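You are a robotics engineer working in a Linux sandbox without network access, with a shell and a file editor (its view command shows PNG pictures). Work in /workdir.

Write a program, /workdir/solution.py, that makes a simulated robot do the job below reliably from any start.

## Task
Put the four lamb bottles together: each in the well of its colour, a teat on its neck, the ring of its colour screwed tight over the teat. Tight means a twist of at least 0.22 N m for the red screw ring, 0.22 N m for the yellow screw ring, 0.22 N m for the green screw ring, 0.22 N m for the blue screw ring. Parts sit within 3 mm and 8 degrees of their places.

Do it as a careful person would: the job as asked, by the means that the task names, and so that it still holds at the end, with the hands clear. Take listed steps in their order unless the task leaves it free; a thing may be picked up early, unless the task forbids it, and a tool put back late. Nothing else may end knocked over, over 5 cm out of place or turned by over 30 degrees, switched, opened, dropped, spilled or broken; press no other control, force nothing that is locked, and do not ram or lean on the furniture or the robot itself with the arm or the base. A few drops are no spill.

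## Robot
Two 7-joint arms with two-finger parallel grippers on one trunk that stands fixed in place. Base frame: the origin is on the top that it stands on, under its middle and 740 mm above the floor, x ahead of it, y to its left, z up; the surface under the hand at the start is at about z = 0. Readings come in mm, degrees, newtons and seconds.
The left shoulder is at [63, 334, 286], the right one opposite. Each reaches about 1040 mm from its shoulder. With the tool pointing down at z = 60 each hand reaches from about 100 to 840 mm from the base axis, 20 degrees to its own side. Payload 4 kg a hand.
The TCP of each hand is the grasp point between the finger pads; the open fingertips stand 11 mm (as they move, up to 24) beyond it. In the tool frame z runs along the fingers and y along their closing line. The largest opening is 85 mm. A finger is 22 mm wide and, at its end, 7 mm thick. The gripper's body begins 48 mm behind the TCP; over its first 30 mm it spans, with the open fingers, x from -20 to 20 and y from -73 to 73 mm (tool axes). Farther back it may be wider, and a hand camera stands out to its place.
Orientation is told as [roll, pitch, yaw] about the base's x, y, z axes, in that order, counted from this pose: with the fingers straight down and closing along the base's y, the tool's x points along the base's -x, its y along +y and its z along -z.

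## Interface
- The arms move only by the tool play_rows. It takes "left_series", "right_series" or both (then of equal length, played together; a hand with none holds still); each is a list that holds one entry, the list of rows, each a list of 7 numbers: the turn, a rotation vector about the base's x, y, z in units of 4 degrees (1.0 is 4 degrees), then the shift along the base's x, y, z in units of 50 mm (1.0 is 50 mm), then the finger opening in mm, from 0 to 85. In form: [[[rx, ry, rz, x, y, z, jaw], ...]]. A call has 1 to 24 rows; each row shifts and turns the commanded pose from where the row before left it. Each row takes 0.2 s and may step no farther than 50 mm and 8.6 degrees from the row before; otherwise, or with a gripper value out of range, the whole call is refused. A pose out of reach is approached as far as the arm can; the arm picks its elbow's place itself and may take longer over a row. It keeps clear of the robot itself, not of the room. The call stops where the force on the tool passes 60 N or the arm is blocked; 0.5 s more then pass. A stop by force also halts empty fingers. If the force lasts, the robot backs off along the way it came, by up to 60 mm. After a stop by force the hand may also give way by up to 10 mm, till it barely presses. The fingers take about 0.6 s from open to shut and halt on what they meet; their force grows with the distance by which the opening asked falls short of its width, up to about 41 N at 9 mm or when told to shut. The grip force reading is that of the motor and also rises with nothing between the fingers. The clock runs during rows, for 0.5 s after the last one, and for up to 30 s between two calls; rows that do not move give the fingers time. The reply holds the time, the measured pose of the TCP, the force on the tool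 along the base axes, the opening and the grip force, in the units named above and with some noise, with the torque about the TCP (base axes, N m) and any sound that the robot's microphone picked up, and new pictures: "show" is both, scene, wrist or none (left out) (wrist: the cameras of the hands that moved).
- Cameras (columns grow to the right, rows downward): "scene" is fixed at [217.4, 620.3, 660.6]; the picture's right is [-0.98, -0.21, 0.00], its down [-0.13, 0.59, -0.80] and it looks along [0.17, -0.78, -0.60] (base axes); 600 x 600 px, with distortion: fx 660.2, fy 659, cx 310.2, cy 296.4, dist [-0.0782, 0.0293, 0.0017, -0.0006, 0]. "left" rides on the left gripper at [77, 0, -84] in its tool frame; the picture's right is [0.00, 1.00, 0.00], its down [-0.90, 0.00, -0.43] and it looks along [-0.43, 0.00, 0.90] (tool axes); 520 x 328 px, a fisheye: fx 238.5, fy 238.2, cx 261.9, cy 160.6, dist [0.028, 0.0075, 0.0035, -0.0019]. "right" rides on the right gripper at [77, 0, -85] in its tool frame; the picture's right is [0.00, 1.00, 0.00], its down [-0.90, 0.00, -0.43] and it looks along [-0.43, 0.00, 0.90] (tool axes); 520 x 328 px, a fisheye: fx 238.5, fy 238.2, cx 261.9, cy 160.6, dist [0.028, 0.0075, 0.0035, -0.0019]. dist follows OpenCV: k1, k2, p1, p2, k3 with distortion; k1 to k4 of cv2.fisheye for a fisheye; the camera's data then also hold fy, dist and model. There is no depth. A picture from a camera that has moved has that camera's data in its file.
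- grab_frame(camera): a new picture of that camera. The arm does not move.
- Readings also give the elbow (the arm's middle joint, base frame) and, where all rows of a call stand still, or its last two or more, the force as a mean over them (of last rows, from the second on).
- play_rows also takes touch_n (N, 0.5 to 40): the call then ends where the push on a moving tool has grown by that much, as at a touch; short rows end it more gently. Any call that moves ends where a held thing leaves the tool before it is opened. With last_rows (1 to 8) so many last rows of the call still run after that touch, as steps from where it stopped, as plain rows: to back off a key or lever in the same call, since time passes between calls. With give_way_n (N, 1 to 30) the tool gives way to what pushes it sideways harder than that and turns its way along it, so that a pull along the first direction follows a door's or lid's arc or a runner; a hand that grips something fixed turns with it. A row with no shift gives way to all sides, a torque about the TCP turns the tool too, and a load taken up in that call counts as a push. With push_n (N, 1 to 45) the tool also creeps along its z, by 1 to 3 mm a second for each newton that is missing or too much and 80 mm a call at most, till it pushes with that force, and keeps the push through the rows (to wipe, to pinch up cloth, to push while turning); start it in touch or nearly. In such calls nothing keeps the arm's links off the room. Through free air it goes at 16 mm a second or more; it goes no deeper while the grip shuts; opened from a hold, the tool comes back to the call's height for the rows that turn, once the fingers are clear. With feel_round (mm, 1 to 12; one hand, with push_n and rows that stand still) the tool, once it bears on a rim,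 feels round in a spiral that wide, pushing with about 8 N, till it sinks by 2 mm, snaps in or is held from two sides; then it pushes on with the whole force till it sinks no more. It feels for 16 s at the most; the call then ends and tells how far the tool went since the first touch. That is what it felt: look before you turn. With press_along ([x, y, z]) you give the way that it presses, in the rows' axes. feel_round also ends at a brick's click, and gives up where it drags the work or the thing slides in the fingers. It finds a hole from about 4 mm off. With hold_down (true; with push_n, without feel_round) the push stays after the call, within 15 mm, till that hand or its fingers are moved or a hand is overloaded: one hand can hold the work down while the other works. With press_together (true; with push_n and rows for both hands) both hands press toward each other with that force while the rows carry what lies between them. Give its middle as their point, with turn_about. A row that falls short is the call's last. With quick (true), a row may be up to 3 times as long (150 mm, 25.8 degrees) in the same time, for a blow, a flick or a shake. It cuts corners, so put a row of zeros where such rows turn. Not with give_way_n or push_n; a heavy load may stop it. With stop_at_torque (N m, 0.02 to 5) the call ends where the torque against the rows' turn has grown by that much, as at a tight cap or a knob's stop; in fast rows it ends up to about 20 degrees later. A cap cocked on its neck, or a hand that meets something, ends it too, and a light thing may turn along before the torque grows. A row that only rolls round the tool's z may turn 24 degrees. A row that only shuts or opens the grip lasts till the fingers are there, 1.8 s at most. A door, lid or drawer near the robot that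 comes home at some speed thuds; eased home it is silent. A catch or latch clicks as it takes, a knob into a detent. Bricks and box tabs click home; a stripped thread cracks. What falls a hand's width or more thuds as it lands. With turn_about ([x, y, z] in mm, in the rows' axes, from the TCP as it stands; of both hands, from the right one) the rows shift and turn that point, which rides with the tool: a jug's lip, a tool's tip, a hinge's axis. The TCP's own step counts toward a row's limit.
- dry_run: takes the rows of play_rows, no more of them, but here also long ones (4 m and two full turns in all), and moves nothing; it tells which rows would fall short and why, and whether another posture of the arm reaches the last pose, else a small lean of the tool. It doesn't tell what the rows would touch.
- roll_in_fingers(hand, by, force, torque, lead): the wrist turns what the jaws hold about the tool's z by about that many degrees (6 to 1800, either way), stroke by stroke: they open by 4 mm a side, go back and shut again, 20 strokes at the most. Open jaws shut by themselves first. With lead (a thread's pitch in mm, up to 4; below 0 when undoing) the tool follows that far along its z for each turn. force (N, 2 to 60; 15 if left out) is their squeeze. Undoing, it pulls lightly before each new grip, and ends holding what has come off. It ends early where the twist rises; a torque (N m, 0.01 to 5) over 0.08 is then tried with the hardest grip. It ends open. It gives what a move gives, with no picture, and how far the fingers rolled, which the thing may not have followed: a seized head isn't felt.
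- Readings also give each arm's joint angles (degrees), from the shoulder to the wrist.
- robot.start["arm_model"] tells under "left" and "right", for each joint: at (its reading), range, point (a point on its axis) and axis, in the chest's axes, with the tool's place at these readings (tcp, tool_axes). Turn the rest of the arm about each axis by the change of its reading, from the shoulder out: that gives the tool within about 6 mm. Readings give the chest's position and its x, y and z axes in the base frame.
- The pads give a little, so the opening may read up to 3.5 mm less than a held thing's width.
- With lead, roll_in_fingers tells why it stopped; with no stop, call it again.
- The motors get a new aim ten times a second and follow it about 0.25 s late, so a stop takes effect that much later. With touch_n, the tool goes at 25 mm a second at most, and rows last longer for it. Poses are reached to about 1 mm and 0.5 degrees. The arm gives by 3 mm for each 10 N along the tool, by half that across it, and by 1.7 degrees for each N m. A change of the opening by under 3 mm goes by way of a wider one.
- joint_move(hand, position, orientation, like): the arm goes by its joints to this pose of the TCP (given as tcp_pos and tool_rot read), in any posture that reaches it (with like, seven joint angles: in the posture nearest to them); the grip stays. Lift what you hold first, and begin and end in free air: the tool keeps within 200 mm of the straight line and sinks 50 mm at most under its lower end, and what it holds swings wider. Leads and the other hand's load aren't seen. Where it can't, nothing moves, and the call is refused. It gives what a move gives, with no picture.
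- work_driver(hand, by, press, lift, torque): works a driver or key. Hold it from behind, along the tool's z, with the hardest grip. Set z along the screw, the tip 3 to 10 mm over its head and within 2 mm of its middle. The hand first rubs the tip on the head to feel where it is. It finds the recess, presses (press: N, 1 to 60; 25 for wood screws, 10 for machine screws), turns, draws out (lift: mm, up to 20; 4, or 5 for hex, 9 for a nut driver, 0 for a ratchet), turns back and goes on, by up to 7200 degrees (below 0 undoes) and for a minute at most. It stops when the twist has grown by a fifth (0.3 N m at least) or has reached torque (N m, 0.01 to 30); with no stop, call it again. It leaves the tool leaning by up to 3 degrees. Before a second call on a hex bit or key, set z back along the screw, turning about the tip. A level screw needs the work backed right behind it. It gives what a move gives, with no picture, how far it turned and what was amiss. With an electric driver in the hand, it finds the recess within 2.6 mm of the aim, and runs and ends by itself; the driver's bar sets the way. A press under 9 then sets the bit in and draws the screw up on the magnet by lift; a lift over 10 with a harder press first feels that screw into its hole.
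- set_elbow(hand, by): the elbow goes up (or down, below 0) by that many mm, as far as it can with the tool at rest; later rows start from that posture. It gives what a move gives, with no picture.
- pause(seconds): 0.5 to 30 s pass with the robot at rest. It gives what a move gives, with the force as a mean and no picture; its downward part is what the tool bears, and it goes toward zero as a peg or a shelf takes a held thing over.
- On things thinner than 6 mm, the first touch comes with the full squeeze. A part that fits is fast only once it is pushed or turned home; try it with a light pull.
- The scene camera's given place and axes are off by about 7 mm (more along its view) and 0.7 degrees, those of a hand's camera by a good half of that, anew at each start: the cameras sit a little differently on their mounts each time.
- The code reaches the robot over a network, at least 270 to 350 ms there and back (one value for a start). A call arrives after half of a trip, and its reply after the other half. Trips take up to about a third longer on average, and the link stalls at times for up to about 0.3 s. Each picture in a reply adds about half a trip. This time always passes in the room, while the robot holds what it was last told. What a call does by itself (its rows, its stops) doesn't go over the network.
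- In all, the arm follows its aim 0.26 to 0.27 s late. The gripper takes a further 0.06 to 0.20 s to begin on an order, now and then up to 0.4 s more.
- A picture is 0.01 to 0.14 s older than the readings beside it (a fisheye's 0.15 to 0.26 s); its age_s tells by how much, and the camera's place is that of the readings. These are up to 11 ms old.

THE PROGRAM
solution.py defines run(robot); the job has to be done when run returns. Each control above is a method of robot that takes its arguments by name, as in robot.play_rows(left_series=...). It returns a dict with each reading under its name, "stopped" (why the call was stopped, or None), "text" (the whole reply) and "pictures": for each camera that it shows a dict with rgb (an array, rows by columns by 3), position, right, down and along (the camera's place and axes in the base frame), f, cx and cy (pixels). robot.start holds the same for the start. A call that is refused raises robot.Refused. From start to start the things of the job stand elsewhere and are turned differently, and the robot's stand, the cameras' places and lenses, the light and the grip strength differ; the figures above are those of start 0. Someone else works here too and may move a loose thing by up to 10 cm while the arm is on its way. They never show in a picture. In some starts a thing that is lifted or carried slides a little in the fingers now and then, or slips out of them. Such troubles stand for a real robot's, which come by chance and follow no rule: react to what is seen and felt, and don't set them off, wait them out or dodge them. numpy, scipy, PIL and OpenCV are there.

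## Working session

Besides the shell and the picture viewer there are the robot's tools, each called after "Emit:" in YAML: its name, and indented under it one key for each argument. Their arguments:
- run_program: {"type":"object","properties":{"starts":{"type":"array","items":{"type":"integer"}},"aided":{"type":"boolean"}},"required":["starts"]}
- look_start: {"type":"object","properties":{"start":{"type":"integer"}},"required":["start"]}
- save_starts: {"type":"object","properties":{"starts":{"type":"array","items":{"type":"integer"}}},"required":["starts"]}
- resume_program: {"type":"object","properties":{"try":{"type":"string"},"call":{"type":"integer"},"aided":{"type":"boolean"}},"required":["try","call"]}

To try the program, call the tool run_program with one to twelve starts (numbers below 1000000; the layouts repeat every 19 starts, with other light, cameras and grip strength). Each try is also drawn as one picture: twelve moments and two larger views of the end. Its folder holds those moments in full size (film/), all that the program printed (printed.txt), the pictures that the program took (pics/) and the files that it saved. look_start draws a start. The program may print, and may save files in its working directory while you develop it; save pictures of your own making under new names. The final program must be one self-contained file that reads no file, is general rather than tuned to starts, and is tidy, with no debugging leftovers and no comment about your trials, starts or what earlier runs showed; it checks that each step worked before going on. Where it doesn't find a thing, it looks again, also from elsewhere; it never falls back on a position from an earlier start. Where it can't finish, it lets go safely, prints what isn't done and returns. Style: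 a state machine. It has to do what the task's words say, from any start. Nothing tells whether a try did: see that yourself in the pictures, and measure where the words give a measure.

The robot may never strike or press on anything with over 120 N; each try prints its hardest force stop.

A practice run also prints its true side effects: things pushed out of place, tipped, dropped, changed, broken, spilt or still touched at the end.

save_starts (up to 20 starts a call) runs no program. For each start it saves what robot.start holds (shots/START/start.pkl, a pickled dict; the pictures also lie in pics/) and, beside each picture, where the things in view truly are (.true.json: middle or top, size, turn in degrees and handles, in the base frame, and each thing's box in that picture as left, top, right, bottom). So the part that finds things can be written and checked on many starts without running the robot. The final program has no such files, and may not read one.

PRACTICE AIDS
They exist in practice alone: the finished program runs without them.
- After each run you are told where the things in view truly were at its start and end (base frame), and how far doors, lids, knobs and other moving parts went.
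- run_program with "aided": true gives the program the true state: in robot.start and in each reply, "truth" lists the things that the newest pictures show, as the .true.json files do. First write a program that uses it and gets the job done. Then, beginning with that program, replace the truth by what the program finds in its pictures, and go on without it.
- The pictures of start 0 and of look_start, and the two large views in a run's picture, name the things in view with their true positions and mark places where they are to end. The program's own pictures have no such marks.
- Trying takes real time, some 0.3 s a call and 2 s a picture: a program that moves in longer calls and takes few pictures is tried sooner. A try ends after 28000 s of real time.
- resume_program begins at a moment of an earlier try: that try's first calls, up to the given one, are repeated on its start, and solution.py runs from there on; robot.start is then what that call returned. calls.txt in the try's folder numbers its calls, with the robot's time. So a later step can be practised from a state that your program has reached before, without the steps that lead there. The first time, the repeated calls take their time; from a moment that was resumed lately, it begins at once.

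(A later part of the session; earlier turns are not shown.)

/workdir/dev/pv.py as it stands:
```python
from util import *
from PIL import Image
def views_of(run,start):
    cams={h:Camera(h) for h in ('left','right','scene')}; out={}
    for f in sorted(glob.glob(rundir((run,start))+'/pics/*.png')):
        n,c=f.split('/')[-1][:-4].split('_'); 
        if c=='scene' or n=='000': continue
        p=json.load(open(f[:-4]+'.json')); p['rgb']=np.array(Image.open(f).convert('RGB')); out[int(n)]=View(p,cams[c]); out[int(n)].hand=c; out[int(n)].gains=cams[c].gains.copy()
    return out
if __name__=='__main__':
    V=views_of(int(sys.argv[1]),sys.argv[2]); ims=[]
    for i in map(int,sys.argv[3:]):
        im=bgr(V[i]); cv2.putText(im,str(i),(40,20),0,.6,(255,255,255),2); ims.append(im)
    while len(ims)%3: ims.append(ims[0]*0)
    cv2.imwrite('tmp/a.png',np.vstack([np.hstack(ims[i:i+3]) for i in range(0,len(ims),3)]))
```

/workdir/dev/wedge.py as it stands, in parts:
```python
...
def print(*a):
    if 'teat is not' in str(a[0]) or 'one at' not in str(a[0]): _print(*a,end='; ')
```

```bash
cd /workdir && awk '$2>115 && $2<175' runs/028_start82/calls.txt; ls runs/028_start82/pics | grep png | sed -n 15,36p | tr '\n' ' '; cat src/70_job.py | sed -n 1,260p
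```

```text
46 119.7 s play_rows
47 124.0 s play_rows
48 125.4 s play_rows
49 127.1 s play_rows
50 127.4 s grab_frame
51 131.3 s joint_move
52 131.7 s grab_frame
53 135.8 s play_rows
54 137.4 s play_rows
55 137.8 s grab_frame
56 140.3 s play_rows
57 140.6 s grab_frame
58 143.6 s joint_move
59 144.9 s play_rows
60 147.3 s play_rows
61 148.8 s joint_move
62 149.1 s grab_frame
63 158.2 s joint_move
64 158.6 s grab_frame
65 162.2 s joint_move
66 162.5 s grab_frame
67 165.6 s joint_move
68 166.1 s grab_frame
69 170.3 s joint_move
70 170.6 s grab_frame
038_right.png 041_right.png 048_right.png 051_right.png 055_right.png 057_right.png 060_right.png 066_right.png 069_right.png 072_right.png 075_right.png 081_right.png 084_right.png 086_right.png 088_right.png 091_right.png 094_right.png 096_right.png 098_right.png 101_right.png 103_right.png 107_right.png # ---------------------------------------------------------------------------------------------
# The job
# ---------------------------------------------------------------------------------------------

SNUG_TWIST = 0.1
TIGHT_TWIST = 0.3               # leaves a reserve over the 0.22 that the task asks for
TIGHTENING_STEP = 1.5
MOST_TURNS = 7
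MOST_SETBACKS = 60
MOST_REVIEWS = 2
FEELING_DEPTH = 16.0            # how far below the height expected a hand goes on to feel for a touch
SEATING_TRIALS = ((0, 0), (0, 0), (2, 0), (-2, 0), (0, 1.5), (0, -1.5), (4, 0), (-4, 0))


class Job:
    """A state machine: each state is a method that does one step, checks it and returns the next state.

    A state that meets trouble raises a Setback, which leads to the state recover.
    """

    def __init__(self, robot):
        self.link = Link(robot)
        self.arms = [Arm(self.link, hand) for hand in HANDS]
        self.scene_camera = Camera("scene")
        self.workplace = Workplace()
        self.planner = Planner(self.workplace, self.arms)
        self.first_views = []
        self.setbacks = self.reviews = 0
        self.fallback = self.locate_rack    # the state to go on from after a setback
        self.arm = self.arms[0]     # the arm at work,
        self.option = None          # the pose that it is working in,
        self.part = None            # the part that it is after,
        self.well = None            # and the well that this goes to
        self.trials = iter(())
        self.stroke = 0.0           # the angle by which the ring is turned at a time
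        self.twist = 0.0            # that the ring has borne
        self.askew = False          # whether the ring has jammed on its way down

    def run(self):
        state = self.raise_hands
        while state is not None:
            try:
                state = state()
            except Setback as setback:
                self.note_setback(setback)
                state = self.recover
            if self.setbacks > MOST_SETBACKS and state not in (self.finish, None):
                state = self.give_up

    def note_setback(self, trouble):
        print(f"Setback: {trouble}.")
        self.setbacks += 1

    # States: getting to know the workplace

    def raise_hands(self):
        for arm in self.arms:
            missing = CLUTTER_TOP + 10 - undersides(arm.pose, hand_spheres(arm.opening))
            if missing > 0:
                arm.move_straight(raised(arm.pose, missing))
            self.planner.rest_postures[arm] = arm.joints
        return self.locate_rack

    def locate_rack(self):
        """Looks from above where the cameras hint that the rack is, and else all round."""
        views = [self.link.view(camera) for camera in (self.scene_camera, *(arm.camera for arm in self.arms))]
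        self.first_views = views[1:]
        hints = [rack for rack, seen in sorted(map(find_rack, views), key=lambda found: -found[1]) if seen > 0.2]
        if hints:
            self.workplace.rack = hints[0]
            self.planner.choose_rest_postures()
        for point in [*(rack[:3, 3] for rack in hints), *grid((300, 550, 100), (0, -300, 300, -550, 550), [0])]:
            option = cheapest(self.planner.viewpoints(self.arms, point + [0, 0, RACK_TOP + 5], (380, 440), CLUTTER_TOP))
            if option is not None:
                self.travel(option, CLUTTER_TOP, WIDE_OPEN)
                self.first_views.append(self.link.view(self.arm.camera))
                rack, seen = find_rack(self.first_views[-1])
                if seen > 0.55:
                    self.workplace.rack = rack
                    self.workplace.leaflets = find_leaflets(self.first_views, rack)
                    self.planner.choose_rest_postures()
                    return self.calibrate
        self.workplace.rack = None
        raise Setback("the rack is not to be seen")

    def calibrate(self):
        """Learns how a hand's camera sits on its mount, by looking at the rack in several turns of the wrist."""
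        self.fallback = self.calibrate
        workplace, waiting = self.workplace, [arm for arm in self.planner.workers if not arm.camera.calibrated]
        if not waiting:
            return self.survey
        arm = self.arm if self.arm in waiting else waiting[0]
        views = [view for view in self.first_views[-1:] if view.camera is arm.camera]
        while len(views) < 3:
            option = self.planner.calibration_viewpoint(arm, views)
            if option is None:
                self.planner.workers.remove(arm)
                return self.calibrate
            self.travel(option, CALIBRATION_FLOOR - 5, WIDE_OPEN)
            views.append(self.link.view(arm.camera))
            self.first_views.append(views[-1])
        rack_is_known = self.planner.other(arm).camera.calibrated
        rack_freedom = [0.2, 0.2, 0, 0, 0, 0.1] if rack_is_known else [8, 8, 0, 0, 0, 2]
        rack = fit_marks(views, workplace.rack, rack_freedom, [5, 5, 5, 0.5, 0.5, 0.5], (14, 10, 7, 5, 3, 2, 2))
        if sorted(marks_seen(view, rack) for view in views)[1] < 0.3:
            arm.camera.error = np.zeros(6)
            raise Setback(f"the {arm.hand} camera's views of the rack do not agree")
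        arm.camera.calibrated = True
        if not rack_is_known:
            workplace.rack = rack
        return self.calibrate

    def survey(self):
        self.fallback = self.choose
        self.workplace.leaflets = find_leaflets(self.first_views, self.workplace.rack)
        self.workplace.start_search(self.workplace.rack[:3, 3])
        for view in reversed(self.first_views):
            self.workplace.take_in(view, self.planner.stand_solids())
        return self.choose

    # States: choosing the next step, and finding parts

    def choose(self):
        """Settles on the next step: first the bottles, then the teats, then the rings."""
        workplace, planner = self.workplace, self.planner
        for self.well in COLOURS:
            if (RING, self.well) in workplace.seated and self.well not in workplace.tight:
                return self.reach_for_ring
        for kind in KINDS:
            lacking = workplace.lacking(kind)
            workplace.clues.sort(key=lambda clue: clue.colour not in lacking)
            if workplace.clues and workplace.clues[0].colour in lacking:
                return self.examine
            if lacking and len(workplace.unsearched):
                return self.search
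            parts = [part for part in workplace.loose if part.kind is kind and workplace.wells_for(part)]
            for plan in (planner.clearings, planner.transfers, planner.relays, planner.pushes):
                choices = [(option, part) for part in parts for option in plan(part)]
                if choices:
                    self.option, self.part = min(choices, key=lambda choice: choice[0].cost)
                    return self.approach if self.option.way is None else self.push_clear
        return self.review

    def search(self):
        """Looks at the next patch of the bench that no view has covered."""
        workplace = self.workplace
        spot, workplace.unsearched = workplace.unsearched[0], workplace.unsearched[1:]
        option = cheapest(self.planner.viewpoints(self.planner.workers, spot, (380, 460), LOOKING_FLOOR))
        if option is not None:
            self.look_from(option)
        return self.choose

    def examine(self):
        """Looks from two sides at a patch of colour, or at the place where a part was lost."""
        workplace, views = self.workplace, []
        clue = workplace.clues.pop(0)
        workplace.examined.append(clue.point)
        while len(views) < 2:
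            option = self.planner.close_viewpoint(clue.point, views)
            if option is None:
                return self.choose
            views.append(self.look_from(option))
        workplace.take_in_pair(views, clue)
        return self.choose

    def review(self):
        """With work left but no part that can be taken, everything is looked over anew, from other viewpoints."""
        workplace = self.workplace
        if len(workplace.tight) == len(COLOURS) or self.reviews == MOST_REVIEWS:
            return self.finish
        self.reviews += 1
        workplace.loose = [part for part in workplace.loose if not workplace.wells_for(part)]
        for kind in KINDS:
            for well in workplace.vacancies(kind):
                workplace.note_lost(workplace.in_place(kind, well))
        return self.choose

    # States: moving a part

    def approach(self):
        self.travel(self.option, self.workplace.loose_top() + 10, self.option.hold.opening)
        return self.aim

    def aim(self):
        """Looks at the part from just above it, for it may have been moved, and again till it is seen at rest."""
        workplace, expected = self.workplace, self.part
        self.look()
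        seen = [part for part in workplace.loose if part.name == expected.name
                and length(part.middle - expected.middle) < 20 and (part is not expected or part.quality > SURE)]
        if not seen:
            self.lose(expected, "is not where it was seen")
        self.part = seen[0]
        if abs(tilt_of(self.part.pose) - tilt_of(expected.pose)) > 10:
            raise Setback(f"the {expected.name} lies another way up than it seemed to")
        if length(self.part.middle - expected.middle) > 2.5:
            return self.aim
        picks = self.planner.picks(self.arm, self.part, self.option.hold, lean_of(self.option.pose))
        pick = min(picks, key=lambda pick: travel_time(pick.joints, self.arm.joints), default=None)
        if pick is None or length(turn_between(self.arm.pose, pick.pose)) > 12:
            raise Setback(f"the {expected.name} cannot be gripped as was planned")
        self.option = pick
        return self.grip

    def grip(self):
        arm, part, hold = self.arm, self.part, self.option.hold
        if arm.lower_to(self.option.pose, force=6.0, stride=5.0) and apart(arm.pose, self.option.pose) > 4:
            self.lose(part, "is not free for the fingers")
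        arm.set_jaw(0.0)
        if not -4.5 < arm.opening - hold.width < 4.5 + hold.spread:
            self.lose(part, "is not properly between the fingers")
        gripped = best_fit([part.refitted(self.link.view(arm.camera))], POSSIBLE) or part
        arm.load = in_hand(gripped, hold, arm.pose)
        self.workplace.loose.remove(part)
        self.lift(self.workplace.level_over(part))
        return self.carry if gripped.standing else self.set_down

    def carry(self):
        arm = self.arm
        self.look_at_load()
        seatings = [(seating, well) for well in self.workplace.wells_for(arm.load)
                    for seating in self.planner.from_here(self.planner.seatings(arm, arm.load, well))]
        if not seatings:
            return self.set_down
        option, self.well = min(seatings, key=lambda seating: seating[0].cost)
        self.travel(option, self.workplace.loose_top() + 10)
        self.trials = iter(SEATING_TRIALS)
        return self.seat

    def seat(self):
        """Lines the part up with its place by sight, and lowers it in by feel."""
        arm, kind, workplace = self.arm, self.arm.load.kind, self.workplace
        trial = next(self.trials, None)
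        if trial is None:
            raise Setback(f"the {arm.load.name} does not go into its place")
        seat = workplace.seat_in_view(kind, self.well, self.look_at_load())
        if seat is None:
            self.lose(workplace.stack(self.well)[-1], "has left its place")
        yaw = yaw_of(self.option.pose)
        if kind is BOTTLE:
            yaw += (heading(seat[:, 0]) - yaw + 45) % 90 - 45
        pose = placing_pose(arm.load, seat[:3, 3] + moved(turn(z=yaw), [*trial, 0]), yaw)
        touched = (arm.lower_to(raised(pose, kind.entry_height - kind.seat_height), force=4.0, stride=5.0)
                   or arm.lower_to(raised(pose, -FEELING_DEPTH), kind.seating_force, kind.seating_stride))
        self.check_load()
        if touched and arm.pose[2, 3] - pose[2, 3] < kind.seat_slack:
            return self.release
        arm.move_straight(raised(pose, self.option.hover[2, 3] - self.option.pose[2, 3]))
        return self.seat

    def release(self):
        workplace, kind = self.workplace, self.arm.load.kind
        felt = workplace.in_place(kind, self.well)
        workplace.note_seated(felt, self.well)
        self.let_go()
        seen = workplace.seated_in_views(kind, self.well, [self.link.view(self.arm.camera)])
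        if seen is None:
            self.lose(felt, "is not to be seen in its place")
        workplace.note_seated(seen, self.well)
        return self.choose
```

```bash
cd /workdir && sed -n 260,520p src/70_job.py; cd dev && cd .. && PYTHONPATH=$PYTHONPATH:dev python3 dev/pv.py 28 82 72 75 81 84 86 88 2>&1 | tail -3; python3 - <<'E'
import json
for n in (69,72,75,81,84,86,88):
    p=json.load(open(f'/workdir/runs/028_start82/pics/{n:03d}_right.json')); print(n,{k:p[k] for k in p if k in('position','clock','age_s','along')})
E
```

```text
    def set_down(self):
        """Rests the part on a free spot of the bench, as nearly upright as can be, to be gripped afresh."""
        self.look_at_load()
        self.note_setback(f"the {self.arm.load.name} needs another grip")
        option = self.planner.resting_place(self.arm)
        if option is not None:
            self.travel(option, self.workplace.loose_top() + 10)
            self.look_at_load()
        self.put_down()
        return self.choose

    def push_clear(self):
        """Pushes a part that the fingers cannot get round away from what is in their way."""
        arm, part = self.option.arm, self.part
        self.travel(self.option, self.workplace.loose_top() + 10, 0.0)
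        if not arm.lower_to(self.option.pose, force=4.0, stride=5.0):
            arm.play(straight_steps(arm.pose, shift(*self.option.way) @ self.option.pose, 5.0), touch_n=6.0)
            part.pose = shift(*(arm.pose - self.option.pose)[:2, 3]) @ part.pose
            arm.move_straight(shift(*-0.15 * self.option.way) @ arm.pose)
        self.lose(part, "had no room for the fingers")

    # States: screwing a ring down

    def reach_for_ring(self):
        self.part = self.workplace.seated[RING, self.well]
        option, self.stroke = self.planner.stroke(self.part, self.well)
        if option is None:
            raise Setback(f"no hand can turn the {self.part.name}")
        self.travel(option, self.workplace.loose_top() + 10, SCREW_HOLD.opening)
        if self.arm.lower_to(option.pose, force=6.0, stride=5.0):
            self.lose(self.part, "is not free for the fingers")
        return self.back_ring_off if self.askew else self.run_ring_down

    def run_ring_down(self):
        """Turns the ring with a light grip, stroke by stroke, till it gets snug."""
        for _ in range(int(MOST_TURNS * 360 / self.stroke)):
            self.wind_back(self.stroke / 2)
            steps = screwing_steps(self.arm.pose, self.part.middle, self.stroke)
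            if self.arm.play([STILL, *steps], jaw=SCREW_HOLD.width - 5.5, stop_at_torque=SNUG_TWIST):
                return self.tighten
        self.workplace.loose.append(self.workplace.seated.pop((RING, self.well)))
        raise Setback(f"the {self.part.name} does not find the thread, and has to come off again")

    def tighten(self):
        """Turns the ring bit by bit with the hardest grip, till at a standstill it bears the twist that is wanted."""
        arm, centre = self.arm, self.part.middle
        self.wind_back(0.0)
        arm.set_jaw(0.0)
        for _ in range(int(self.stroke / 2 / TIGHTENING_STEP)):
            arm.play(screwing_steps(arm.pose, centre, TIGHTENING_STEP))
            self.twist = arm.twist_about(centre)
            if self.twist > TIGHT_TWIST:
                return self.check_ring
        self.note_setback(f"the {self.part.name} is not tight yet")
        return self.run_ring_down

    def check_ring(self):
        workplace = self.workplace
        self.arm.set_jaw(SCREW_HOLD.opening)
        self.lift(STACK_TOP + HOVER_GAP)
        ring = workplace.seated_in_views(RING, self.well, [self.link.view(self.arm.camera)])
        if ring is None:
            self.lose(self.part, "is not to be seen in its place")
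        workplace.note_seated(ring, self.well)
        self.askew = ring.bottom > RING.seat_height - THREAD_LENGTH + 3.0
        if self.askew:
            raise Setback(f"the {ring.name} resists but is not down")
        workplace.tight[self.well] = self.twist
        return self.choose

    def back_ring_off(self):
        """Undoes a ring that has jammed, so that it can find the thread anew."""
        self.askew = False
        for _ in range(int(540 / self.stroke)):
            self.wind_back(-self.stroke / 2)
            self.arm.set_jaw(0.0)
            self.arm.play(screwing_steps(self.arm.pose, self.part.middle, -self.stroke), stop_at_torque=1.0)
        return self.run_ring_down

    # States: trouble, and the end

    def recover(self):
        """Gets the hand clear of the work, and goes on from what it then holds."""
        arm = self.arm
        if arm.load is not None:
            arm.set_jaw(0.0)
        if arm.load is not None and not arm.holds_load:
            self.workplace.note_lost(arm.carried)
            arm.load = None
        elif self.option is not None:
            self.planner.tried.append(self.option)
        self.option = None
        if arm.load is None and arm.jaw < arm.opening - 2.0:
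            arm.set_jaw(min(arm.opening + JAW_GAP, WIDE_OPEN))
        with contextlib.suppress(Setback):
            self.lift(STACK_TOP + HOVER_GAP)
        return self.fallback if arm.load is None else self.set_down

    def give_up(self):
        with contextlib.suppress(Setback):
            if self.arm.load is not None and self.arm.holds_load:
                self.put_down()
            self.recover()
        return self.finish

    def finish(self):
        for arm in self.arms:
            with contextlib.suppress(Setback):
                self.rest(arm)
        seated, tight = self.workplace.seated, self.workplace.tight
        for well, name in COLOUR_NAMES.items():
            undone = [f"its {kind.name} is not in place" for kind in KINDS if (kind, well) not in seated]
            if undone or well not in tight:
                print(f"Not done at the {name} well: {', '.join(undone) or 'its ring is not tight'}.")
            else:
                print(f"Done at the {name} well, with a twist of {tight[well]:.2f} N m.")

    # Moves and looks that the states share

    def travel(self, option, floor, opening=None):
        """Brings a hand to hover over its pose, once the other arm is out of the way."""
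        self.arm, self.option = option.arm, option
        self.rest(self.planner.other(option.arm))
        if opening is not None and opening != option.arm.jaw:
            option.arm.set_jaw(opening)
        for joints in self.planner.route(option.arm, option.joints, floor):
            option.arm.move_joints(joints)

    def rest(self, arm):
        if travel_time(arm.joints, self.planner.rest_postures[arm]) > 0.4:
            for joints in self.planner.route(arm, self.planner.rest_postures[arm], CLUTTER_TOP):
                arm.move_joints(joints)

    def lift(self, level):
        """Raises the hand and its load straight up above a level, or as far toward it as there is room."""
        rise = self.planner.headroom(self.arm, level)
        if rise > 0:
            self.arm.move_straight(raised(self.arm.pose, rise))

    def look(self):
        view = self.link.view(self.arm.camera)
        self.workplace.take_in(view, self.planner.robot_solids(self.arm))
        return view

    def look_from(self, option):
        self.travel(option, LOOKING_FLOOR, WIDE_OPEN)
        self.planner.tried.append(option)
        return self.look()

    def lose(self, part, trouble):
        """Gives up what was known about a part, so that it is looked for afresh."""
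        self.workplace.note_lost(part)
        raise Setback(f"the {part.name} {trouble}")

    def check_load(self):
        if not self.arm.holds_load:
            raise Setback(f"the {self.arm.load.name} has slipped out of the fingers")

    def look_at_load(self):
        """Sees whether the part has slid in the fingers, and if so where to."""
        self.check_load()
        view = self.link.view(self.arm.camera)
        self.arm.load = load_in_view(self.arm.load, self.arm.pose, view)
        return view

    def let_go(self):
        """Opens the fingers and draws them clear."""
        part, self.arm.load = self.arm.carried, None
        self.arm.set_jaw(part.hold.opening)
        self.lift(max(part.top, self.workplace.top_near(part.middle)) + HOVER_GAP)

    def put_down(self):
        """Lowers the part straight down onto whatever is under it; how it comes to rest remains to be seen."""
        arm = self.arm
        pose = raised(arm.pose, -arm.carried.bottom)
        if not arm.lower_to(raised(pose, 8.0), force=4.0, stride=5.0):
            arm.lower_to(raised(pose, -FEELING_DEPTH), force=2.5, stride=1.2)
        self.workplace.note_lost(arm.carried)
        self.let_go()

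    def wind_back(self, angle):
        """Lets go of the ring and turns to where the middle of a stroke is this angle ahead."""
        arm, centre = self.arm, self.part.middle
        goal = screwed(self.option.pose, centre, -angle)
        back = wrapped(yaw_of(arm.pose) - yaw_of(goal))
        steps = screwing_steps(arm.pose, centre, back) + straight_steps(screwed(arm.pose, centre, back), goal, 5.0)
        stopped = arm.play([STILL, *steps], jaw=SCREW_HOLD.width + 10)
        if stopped:
            raise Setback(f"the {arm.hand} hand could not turn back: {stopped}")


def run(robot):
    Job(robot).run()
69 {'position': [201.5, 162.1, 241.7], 'along': [-0.4001, 0.1489, -0.9043], 'age_s': 0.187}
72 {'position': [203.2, 162.2, 172.1], 'along': [-0.4074, 0.1514, -0.9006], 'age_s': 0.201}
75 {'position': [202.7, 161.9, 316.3], 'along': [-0.4075, 0.1513, -0.9006], 'age_s': 0.192}
81 {'position': [306.2, -128.0, 305.4], 'along': [-0.2167, 0.3707, -0.9031], 'age_s': 0.201}
84 {'position': [252.1, 20.8, 284.7], 'along': [0.1688, -0.6264, -0.761], 'age_s': 0.217}
86 {'position': [374.9, -54.9, 466.6], 'along': [0.0032, -0.4334, -0.9012], 'age_s': 0.205}
88 {'position': [130.9, 72.0, 387.5], 'along': [0.3763, -0.2165, -0.9009], 'age_s': 0.214}
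```

View /workdir/tmp/a.png

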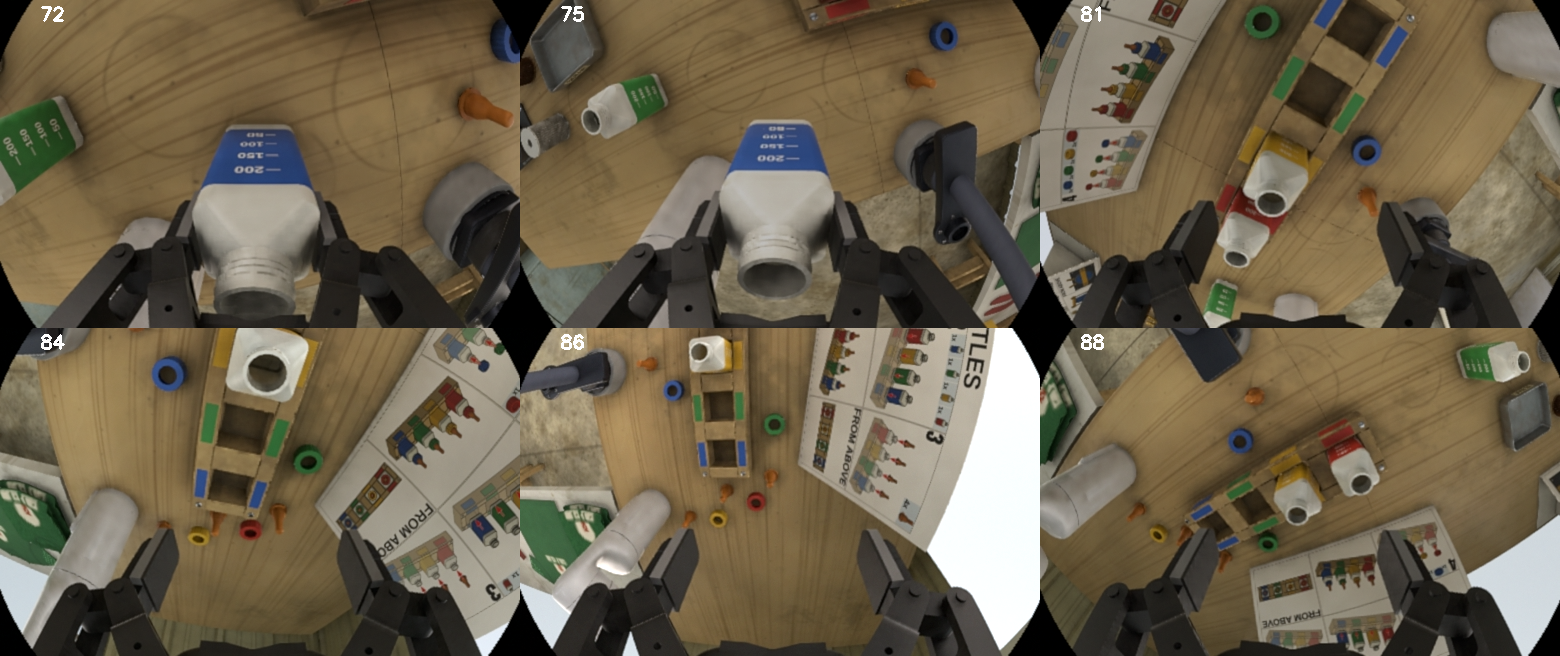

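```bash
cd /workdir; cat dev/trace.py; cat dev/story.py; cat src/50_arm.py
```

```text
# ---- development tracing (not part of the final program) ----
import pickle as _pickle, time as _time, traceback as _tb
np.set_printoptions(precision=1,suppress=True,linewidth=250)
class _Logged:
    def __init__(s,robot):
        s._r=robot; s.Refused=robot.Refused; s.start=robot.start; s.log=[('start',{},s._pack(robot.start))]; s.lines=[]; s.t0=_time.time(); s.clock=0
    def _pack(s,r):
        r=dict(r); r['pictures']={c:{**p,'rgb':cv2.imencode('.png',np.asarray(p['rgb']))[1].tobytes()} for c,p in r.get('pictures',{}).items()}; return r
    def note(s,*a): s.lines.append(' '.join(map(str,a)))
    def __getattr__(s,name):
        def f(**k):
            t=_time.time()
            try: r=getattr(s._r,name)(**k)
            except s.Refused as e:
                s.log.append((name,k,str(e))); s.note('   REFUSED',name,e,k.get('position'),k.get('orientation')); raise
            s.log.append((name,k,s._pack(r))); s.clock=r.get('clock',s.clock)
            h=k.get('hand') or ('left' if 'left_series' in k else 'right' if 'right_series' in k else None)
            ex={a:b for a,b in r.items() if not a.startswith(('left_','right_','chest','clock','pictures','left joints allow','right joints allow','text','truth')) and b}
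            if h: s.note('   %d'%(len(s.log)-1),name[:5],h[0],{a:round(b,2) for a,b in k.items() if isinstance(b,float)} or '','t',r['clock'],'rt %.1f'%(_time.time()-t),*[np.array(r[h+'_'+a]) for a in('tcp_pos','tool_rot','force')],'Mz',r[h+'_moment'][2],'o',r[h+'_opening'],r[h+'_gripper_force'],'q',np.round(r[h+'_joint angles']).astype(int),ex or '')
            else: s.note('   %d'%(len(s.log)-1),name,*k.values(),'rt %.1f'%(_time.time()-t),ex or '')
            return r
        return f
def _pp(p): return 'None' if p is None else '%s %s tilt %d q %.2f'%(p.name,p.middle,tilt_of(p.pose),p.quality)
def _instrument(job,note):
    last=[[]]
    def wrap(name):
        f=getattr(job,name)
        def g():
            note('STATE',name,_pp(job.part) if name in('approach','grip') else [(c.colour,c.point.round().tolist()) for c in job.workplace.clues] if name=='examine' else '', (job.option.hold.width,job.option.hold.gap,round(lean_of(job.option.pose))) if name=='approach' else '')
            t=_time.process_time()
            try: r=f()
            except Setback as e: note('  SETBACK',e); raise
            finally:
                if _time.process_time()-t>4: note('  cpu %.1f'%(_time.process_time()-t))
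                now=list(job.workplace.loose); same=lambda a,b:a.name==b.name and length(a.middle-b.middle)<12 and abs(tilt_of(a.pose)-tilt_of(b.pose))<10
                new=[p for p in now if not any(same(p,o) for o in last[0])]; gone=[o for o in last[0] if not any(same(p,o) for p in now)]; last[0]=now
                if new: note('  loose+','; '.join(map(_pp,new)))
                if gone and name!='grip': note('  loose-','; '.join(map(_pp,gone)))
            if name=='survey':
                note('  rack',job.workplace.rack[:2,3],heading(job.workplace.rack[:,0]),[a.camera.error.round(2).tolist() for a in job.arms],[np.r_[l[:2,3],heading(l[:,0])] for l in job.workplace.leaflets])
            if name in('grip','seat') and job.arm.load is not None: note('  load',job.arm.load.pose[:3,3],'slant %.1f'%lean_of(inverse(job.arm.load.pose)),'foot',job.arm.carried.pose[:3,3])
            if name in('release','check_ring'):
                p=job.workplace.stack(job.well)[-1]; note('  seated',_pp(p),'off',(p.pose-job.workplace.in_place(p.kind,job.well).pose)[:3,3])
            if name=='examine': note('  seatedcount',len(job.workplace.seated))
            return r
        g.__name__=name; setattr(job,name,g)
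    names=list(Job.__dict__); 
    for n in names[names.index('note_setback')+1:names.index('travel')]: wrap(n)
def run(robot):
    r=_Logged(robot); job=Job(r); _instrument(job,r.note)
    try: job.run()
    except Exception: print(_tb.format_exc()[-1500:])
    finally:
        print('sim %d s, real %d s, calls %d, setbacks %d'%(r.clock,_time.time()-r.t0,len(r.log),job.setbacks))
        open('trace.txt','w').write('\n'.join(r.lines)+'\n'); _pickle.dump(r.log,open('log.pkl','wb'))
# usage: story.py RUN START [from to]: the unusual parts of a try, with the truth after each drop
from util import *
run,s=int(sys.argv[1]),sys.argv[2]; lo,hi=(int(sys.argv[3]),int(sys.argv[4])) if sys.argv[3:] else (0,9999)
L=open(rundir((run,s))+'/trace.txt').read().splitlines(); log=pickle.load(open(rundir((run,s))+'/log.pkl','rb'))
n=0; odd=False; out=[]; seen=set()
sq=lambda l:re.sub(r'(\d)\.\d*(?=[ \],])',r'\1',re.sub(r' +',' ',l)).replace('[ ','[').replace(' ]',']').replace('rubber ','').replace('STATE ','').replace(' tilt ',' t').strip()
for l in L:
    m=re.match(r'   (\d+) ',l)
    if m:
        n=int(m[1]); r=log[n][2]
        if lo<=n<=hi and isinstance(r,dict):
            if 'force' in (r.get('stopped') or '') and 'changed' not in r['stopped']: out.append('!!'+r['stopped'][:90])
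            if log[n][0]=='grab_frame':
              for p in true_parts(r.get('truth') or []):
                key=(p.name,tuple(np.round(p.middle/6)),p.t.get('tilt',0)//6)
                if (p.t.get('tilt',0)>4 or 3<p.t['foot_top_z'][0]<8) and key not in seen: seen.add(key); out.append('TRUE<%s %s t%d>'%(p.name,p.middle.round().astype(int).tolist(),p.t['tilt']))
        continue
    if not lo<=n<=hi: continue
    if 'DROP' in l: out.append('\n%d:'%n)
    if 'SETBACK' in l or 'DROP' in l or l.startswith(('STATE examine','STATE review','STATE search')): odd=True
    if odd and not l.startswith(('STATE choose','STATE recover','STATE aim','  load','  seatedcount','  SETBACK dropped','STATE carry','STATE release')):
        l=sq(l.replace(' q 0.',' q'))
        out.append(('%d:'%n if 'SETBACK' in l else '')+('grip' if l.startswith('grip') else l[:l.index('[')] if l.startswith('seated') else l[:l.index(')')] if l.startswith('examine') else l))
    if l.startswith('seated'): odd=False
print(' | '.join(out))
# ---------------------------------------------------------------------------------------------
# The arms: their build, and how they are driven
# ---------------------------------------------------------------------------------------------

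UPPER_ARM, FOREARM, WRIST_TO_TCP, ELBOW_OFFSET = 420.8, 314.4, 309.5, 12.4
LINK_RADIUS = 47.0
PAD_HALF_WIDTH = 11.0
JOINT_LOW = np.array([-170.0, -120.0, -170.0, 10.0, -160.0, 3.0, -160.0])
JOINT_HIGH = np.array([170.0, 120.0, 170.0, 143.5, 160.0, 112.0, 160.0])
CAMERA_IN_TOOL = np.array([77.0, 0.0, -84.0])
ROW_TURN, ROW_SHIFT, ROWS_A_CALL = 4.0, 50.0, 24


class Setback(Exception):
    """A step did not go as planned."""


def fingertip_reach(opening):
    """How far the fingertips stand beyond the TCP."""
    return float(np.sqrt(57.15 ** 2 - (opening / 2 - 5.3) ** 2) - 32.7)


def hand_spheres(opening):
    """Spheres (x, y, z and radius, in the tool's frame) that stand for the hand and its camera."""
    tip, half = fingertip_reach(opening), opening / 2
    finger = np.array([(x, half + 3.5, tip - 4.5, 4.5) for x in (-7, 0, 7)]
                      + [(x, half + 6.5, tip - back, 7.5) for x in (-5, 5) for back in (14, 28)]
                      + [(0, half + 12, tip - 52, 20), (0, 36 + half / 3, -70, 24), (48, 24, -163, 26)])
    body = [(0, 0, -85, 37), (0, 0, -120, 44), (0, 0, -170, 46), (0, 0, -220, 46), (0, 0, -270, 48),
            (88, 0, -105, 29), (55, 0, -135, 22)]
    return np.r_[finger, finger * [1, -1, 1, 1], body]


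def tool_pose(yaw, lean):
    """The tool at the origin: pointing down, leant about its closing line, and turned about the vertical."""
    return turn(z=yaw) @ turn(y=180 + lean)


def yaw_of(pose):
    return heading(pose[:, 1]) - 90


def lean_of(pose):
    return float(np.degrees(np.arctan2(pose[2, 0], -pose[2, 2])))


def straight_steps(start, end, stride):
    way = np.r_[end[:3, 3] - start[:3, 3], turn_between(start, end)]
    count = int(max(length(way[:3]) / stride, length(way[3:]) / 6.0)) + 1
    return [way / count] * count


def screwed(pose, centre, angle):
    """The pose turned clockwise round a vertical axis, and sunk with the thread."""
    return shift(*centre) @ shift(z=-THREAD_PITCH * angle / 360) @ turn(z=-angle) @ shift(*-centre) @ pose


def screwing_steps(start, centre, angle):
    """A tool that only rolls about its own axis may take longer steps than one that leans or goes round."""
    only_rolls = abs(lean_of(start)) < 3 and length(start[:2, 3] - centre[:2]) < 4
    count = int(abs(angle) / (22.0 if only_rolls else 8.0)) + 1
    path = [screwed(start, centre, turned)[:3, 3] for turned in np.linspace(0, angle, count + 1)]
    return [np.r_[step, 0, 0, -angle / count] for step in np.diff(path, axis=0)]


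class Link:
    """The connection to the robot, with its latest readings."""

    def __init__(self, robot):
        self.robot = robot
        self.readings = dict(robot.start)

    def call(self, control, **arguments):
        try:
            reply = getattr(self.robot, control)(**arguments)
        except self.robot.Refused as refusal:
            raise Setback(f"{control} was refused: {refusal}") from refusal
        self.readings.update(reply)
        return reply

    def view(self, camera):
        return View(self.call("grab_frame", camera=camera.name)["pictures"][camera.name], camera)


class Arm:
    def __init__(self, link, hand):
        self.link, self.hand, self.camera = link, hand, Camera(hand)
        self.side = side = 1.0 if hand == "left" else -1.0
        self.joint_signs = np.array([-side, 1, side, 1, side, 1, side])
        column, shoulder = link.readings["arm_model"][hand]["point"][:2]
        self.shoulder = np.add(link.readings["chest position"], [*column[:2], shoulder[2]])
        self.jaw = min(self.opening, WIDE_OPEN)
        self.load = None        # the part in the hand, with its pose in the tool's frame

    def _reading(self, name):
        return np.array(self.link.readings[f"{self.hand}_{name}"], float)

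    @property
    def pose(self):
        pose = shift(*self._reading("tcp_pos"))
        pose[:3, :3] = Rotation.from_euler("xyz", self._reading("tool_rot"), degrees=True).as_matrix()
        return pose @ turn(y=180)

    @property
    def joints(self):
        return self._reading("joint angles")

    @property
    def opening(self):
        return float(self._reading("opening"))

    @property
    def holds_load(self):
        return self.opening > 5.0

    @property
    def carried(self):
        """The load, with its pose in the base frame."""
        return self.load.at(self.pose @ self.load.pose)

    def twist_about(self, centre):
        """The torque about a vertical axis with which the work resists being screwed down."""
        lever = (self.pose[:3, 3] - centre) / 1000
        return float((self._reading("moment") + np.cross(lever, self._reading("force")))[2])

    def forward(self, joints):
        """The elbows, the wrists and the tool's poses for rows of joint angles."""
        angles = np.atleast_2d(joints) * self.joint_signs
        upper = Rotation.from_euler("ZY", angles[:, :2], degrees=True)
        fore = upper * Rotation.from_euler("ZY", angles[:, 2:4], degrees=True)
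        tool = fore * Rotation.from_euler("ZYZ", angles[:, 4:] + [0, 0, 180], degrees=True)
        elbows = self.shoulder + upper.apply([0, self.side * ELBOW_OFFSET, UPPER_ARM])
        wrists = elbows + fore.apply([0, -self.side * ELBOW_OFFSET, FOREARM])
        poses = np.tile(np.eye(4), (len(angles), 1, 1))
        poses[:, :3, :3], poses[:, :3, 3] = tool.as_matrix(), wrists + tool.apply([0, 0, WRIST_TO_TCP])
        return elbows, wrists, poses

    def postures(self, poses):
        """The joint angles for a stack of tool poses, with the elbow up, and which of them are in range."""
        x, y, z = (poses[:, :3, 3] - WRIST_TO_TCP * poses[:, :3, 2] - self.shoulder).T
        cosine = (x ** 2 + y ** 2 + z ** 2 - UPPER_ARM ** 2 - FOREARM ** 2) / (2 * UPPER_ARM * FOREARM)
        bend, swing = np.arccos(cosine.clip(-1, 1)), np.arctan2(y, x)
        lift = np.arctan2(np.hypot(x, y), z) - np.arctan2(FOREARM * np.sin(bend), UPPER_ARM + FOREARM * np.cos(bend))
        fore = Rotation.from_euler("ZY", np.c_[swing, lift + bend]).as_matrix()
        wrist = fore.swapaxes(1, 2) @ poses[:, :3, :3]
        joints = np.degrees(np.c_[swing, lift, 0 * swing, bend, np.arctan2(wrist[:, 1, 2], wrist[:, 0, 2]),
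                                  np.arccos(wrist[:, 2, 2].clip(-1, 1)), np.arctan2(-wrist[:, 2, 1], wrist[:, 2, 0])])
        joints *= self.joint_signs
        return joints, np.all((joints > JOINT_LOW) & (joints < JOINT_HIGH), axis=1)

    def move_joints(self, joints):
        pose = self.forward(joints)[2][0]
        orientation = Rotation.from_matrix((pose @ turn(y=180))[:3, :3]).as_euler("xyz", degrees=True)
        reply = self.link.call("joint_move", hand=self.hand, position=pose[:3, 3].tolist(),
                               orientation=orientation.tolist(), like=joints.tolist())
        self._check_arrival(pose, reply["stopped"])

    def play(self, steps, jaw=None, **options):
        """Plays steps (a shift and a rotation vector each); returns why they were stopped, or None."""
        self.jaw = self.jaw if jaw is None else float(jaw)
        rows = [[*(step[3:] / ROW_TURN).tolist(), *(step[:3] / ROW_SHIFT).tolist(), self.jaw]
                for step in np.array(steps, float)]
        for first in range(0, len(rows), ROWS_A_CALL):
            series = {f"{self.hand}_series": [rows[first:first + ROWS_A_CALL]]}
            stopped = self.link.call("play_rows", **series, **options)["stopped"]
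            if stopped:
                return stopped
        return None

    def move_straight(self, pose):
        self._check_arrival(pose, self.play(straight_steps(self.pose, pose, 22.0)))

    def lower_to(self, pose, force, stride):
        """Moves over a pose and then down to it, or till something is touched; returns whether it was."""
        over = raised(pose, self.pose[2, 3] - pose[2, 3])
        steps = straight_steps(self.pose, over, 5.0) + straight_steps(over, pose, stride)
        return self.play(steps, touch_n=force) is not None

    def set_jaw(self, opening):
        self.play([STILL] * 2, jaw=opening)

    def _check_arrival(self, pose, stopped):
        if stopped or apart(self.pose, pose) > 9 or length(turn_between(self.pose, pose)) > 3:
            raise Setback(f"the {self.hand} hand fell short: {stopped or 'out of reach'}")
```

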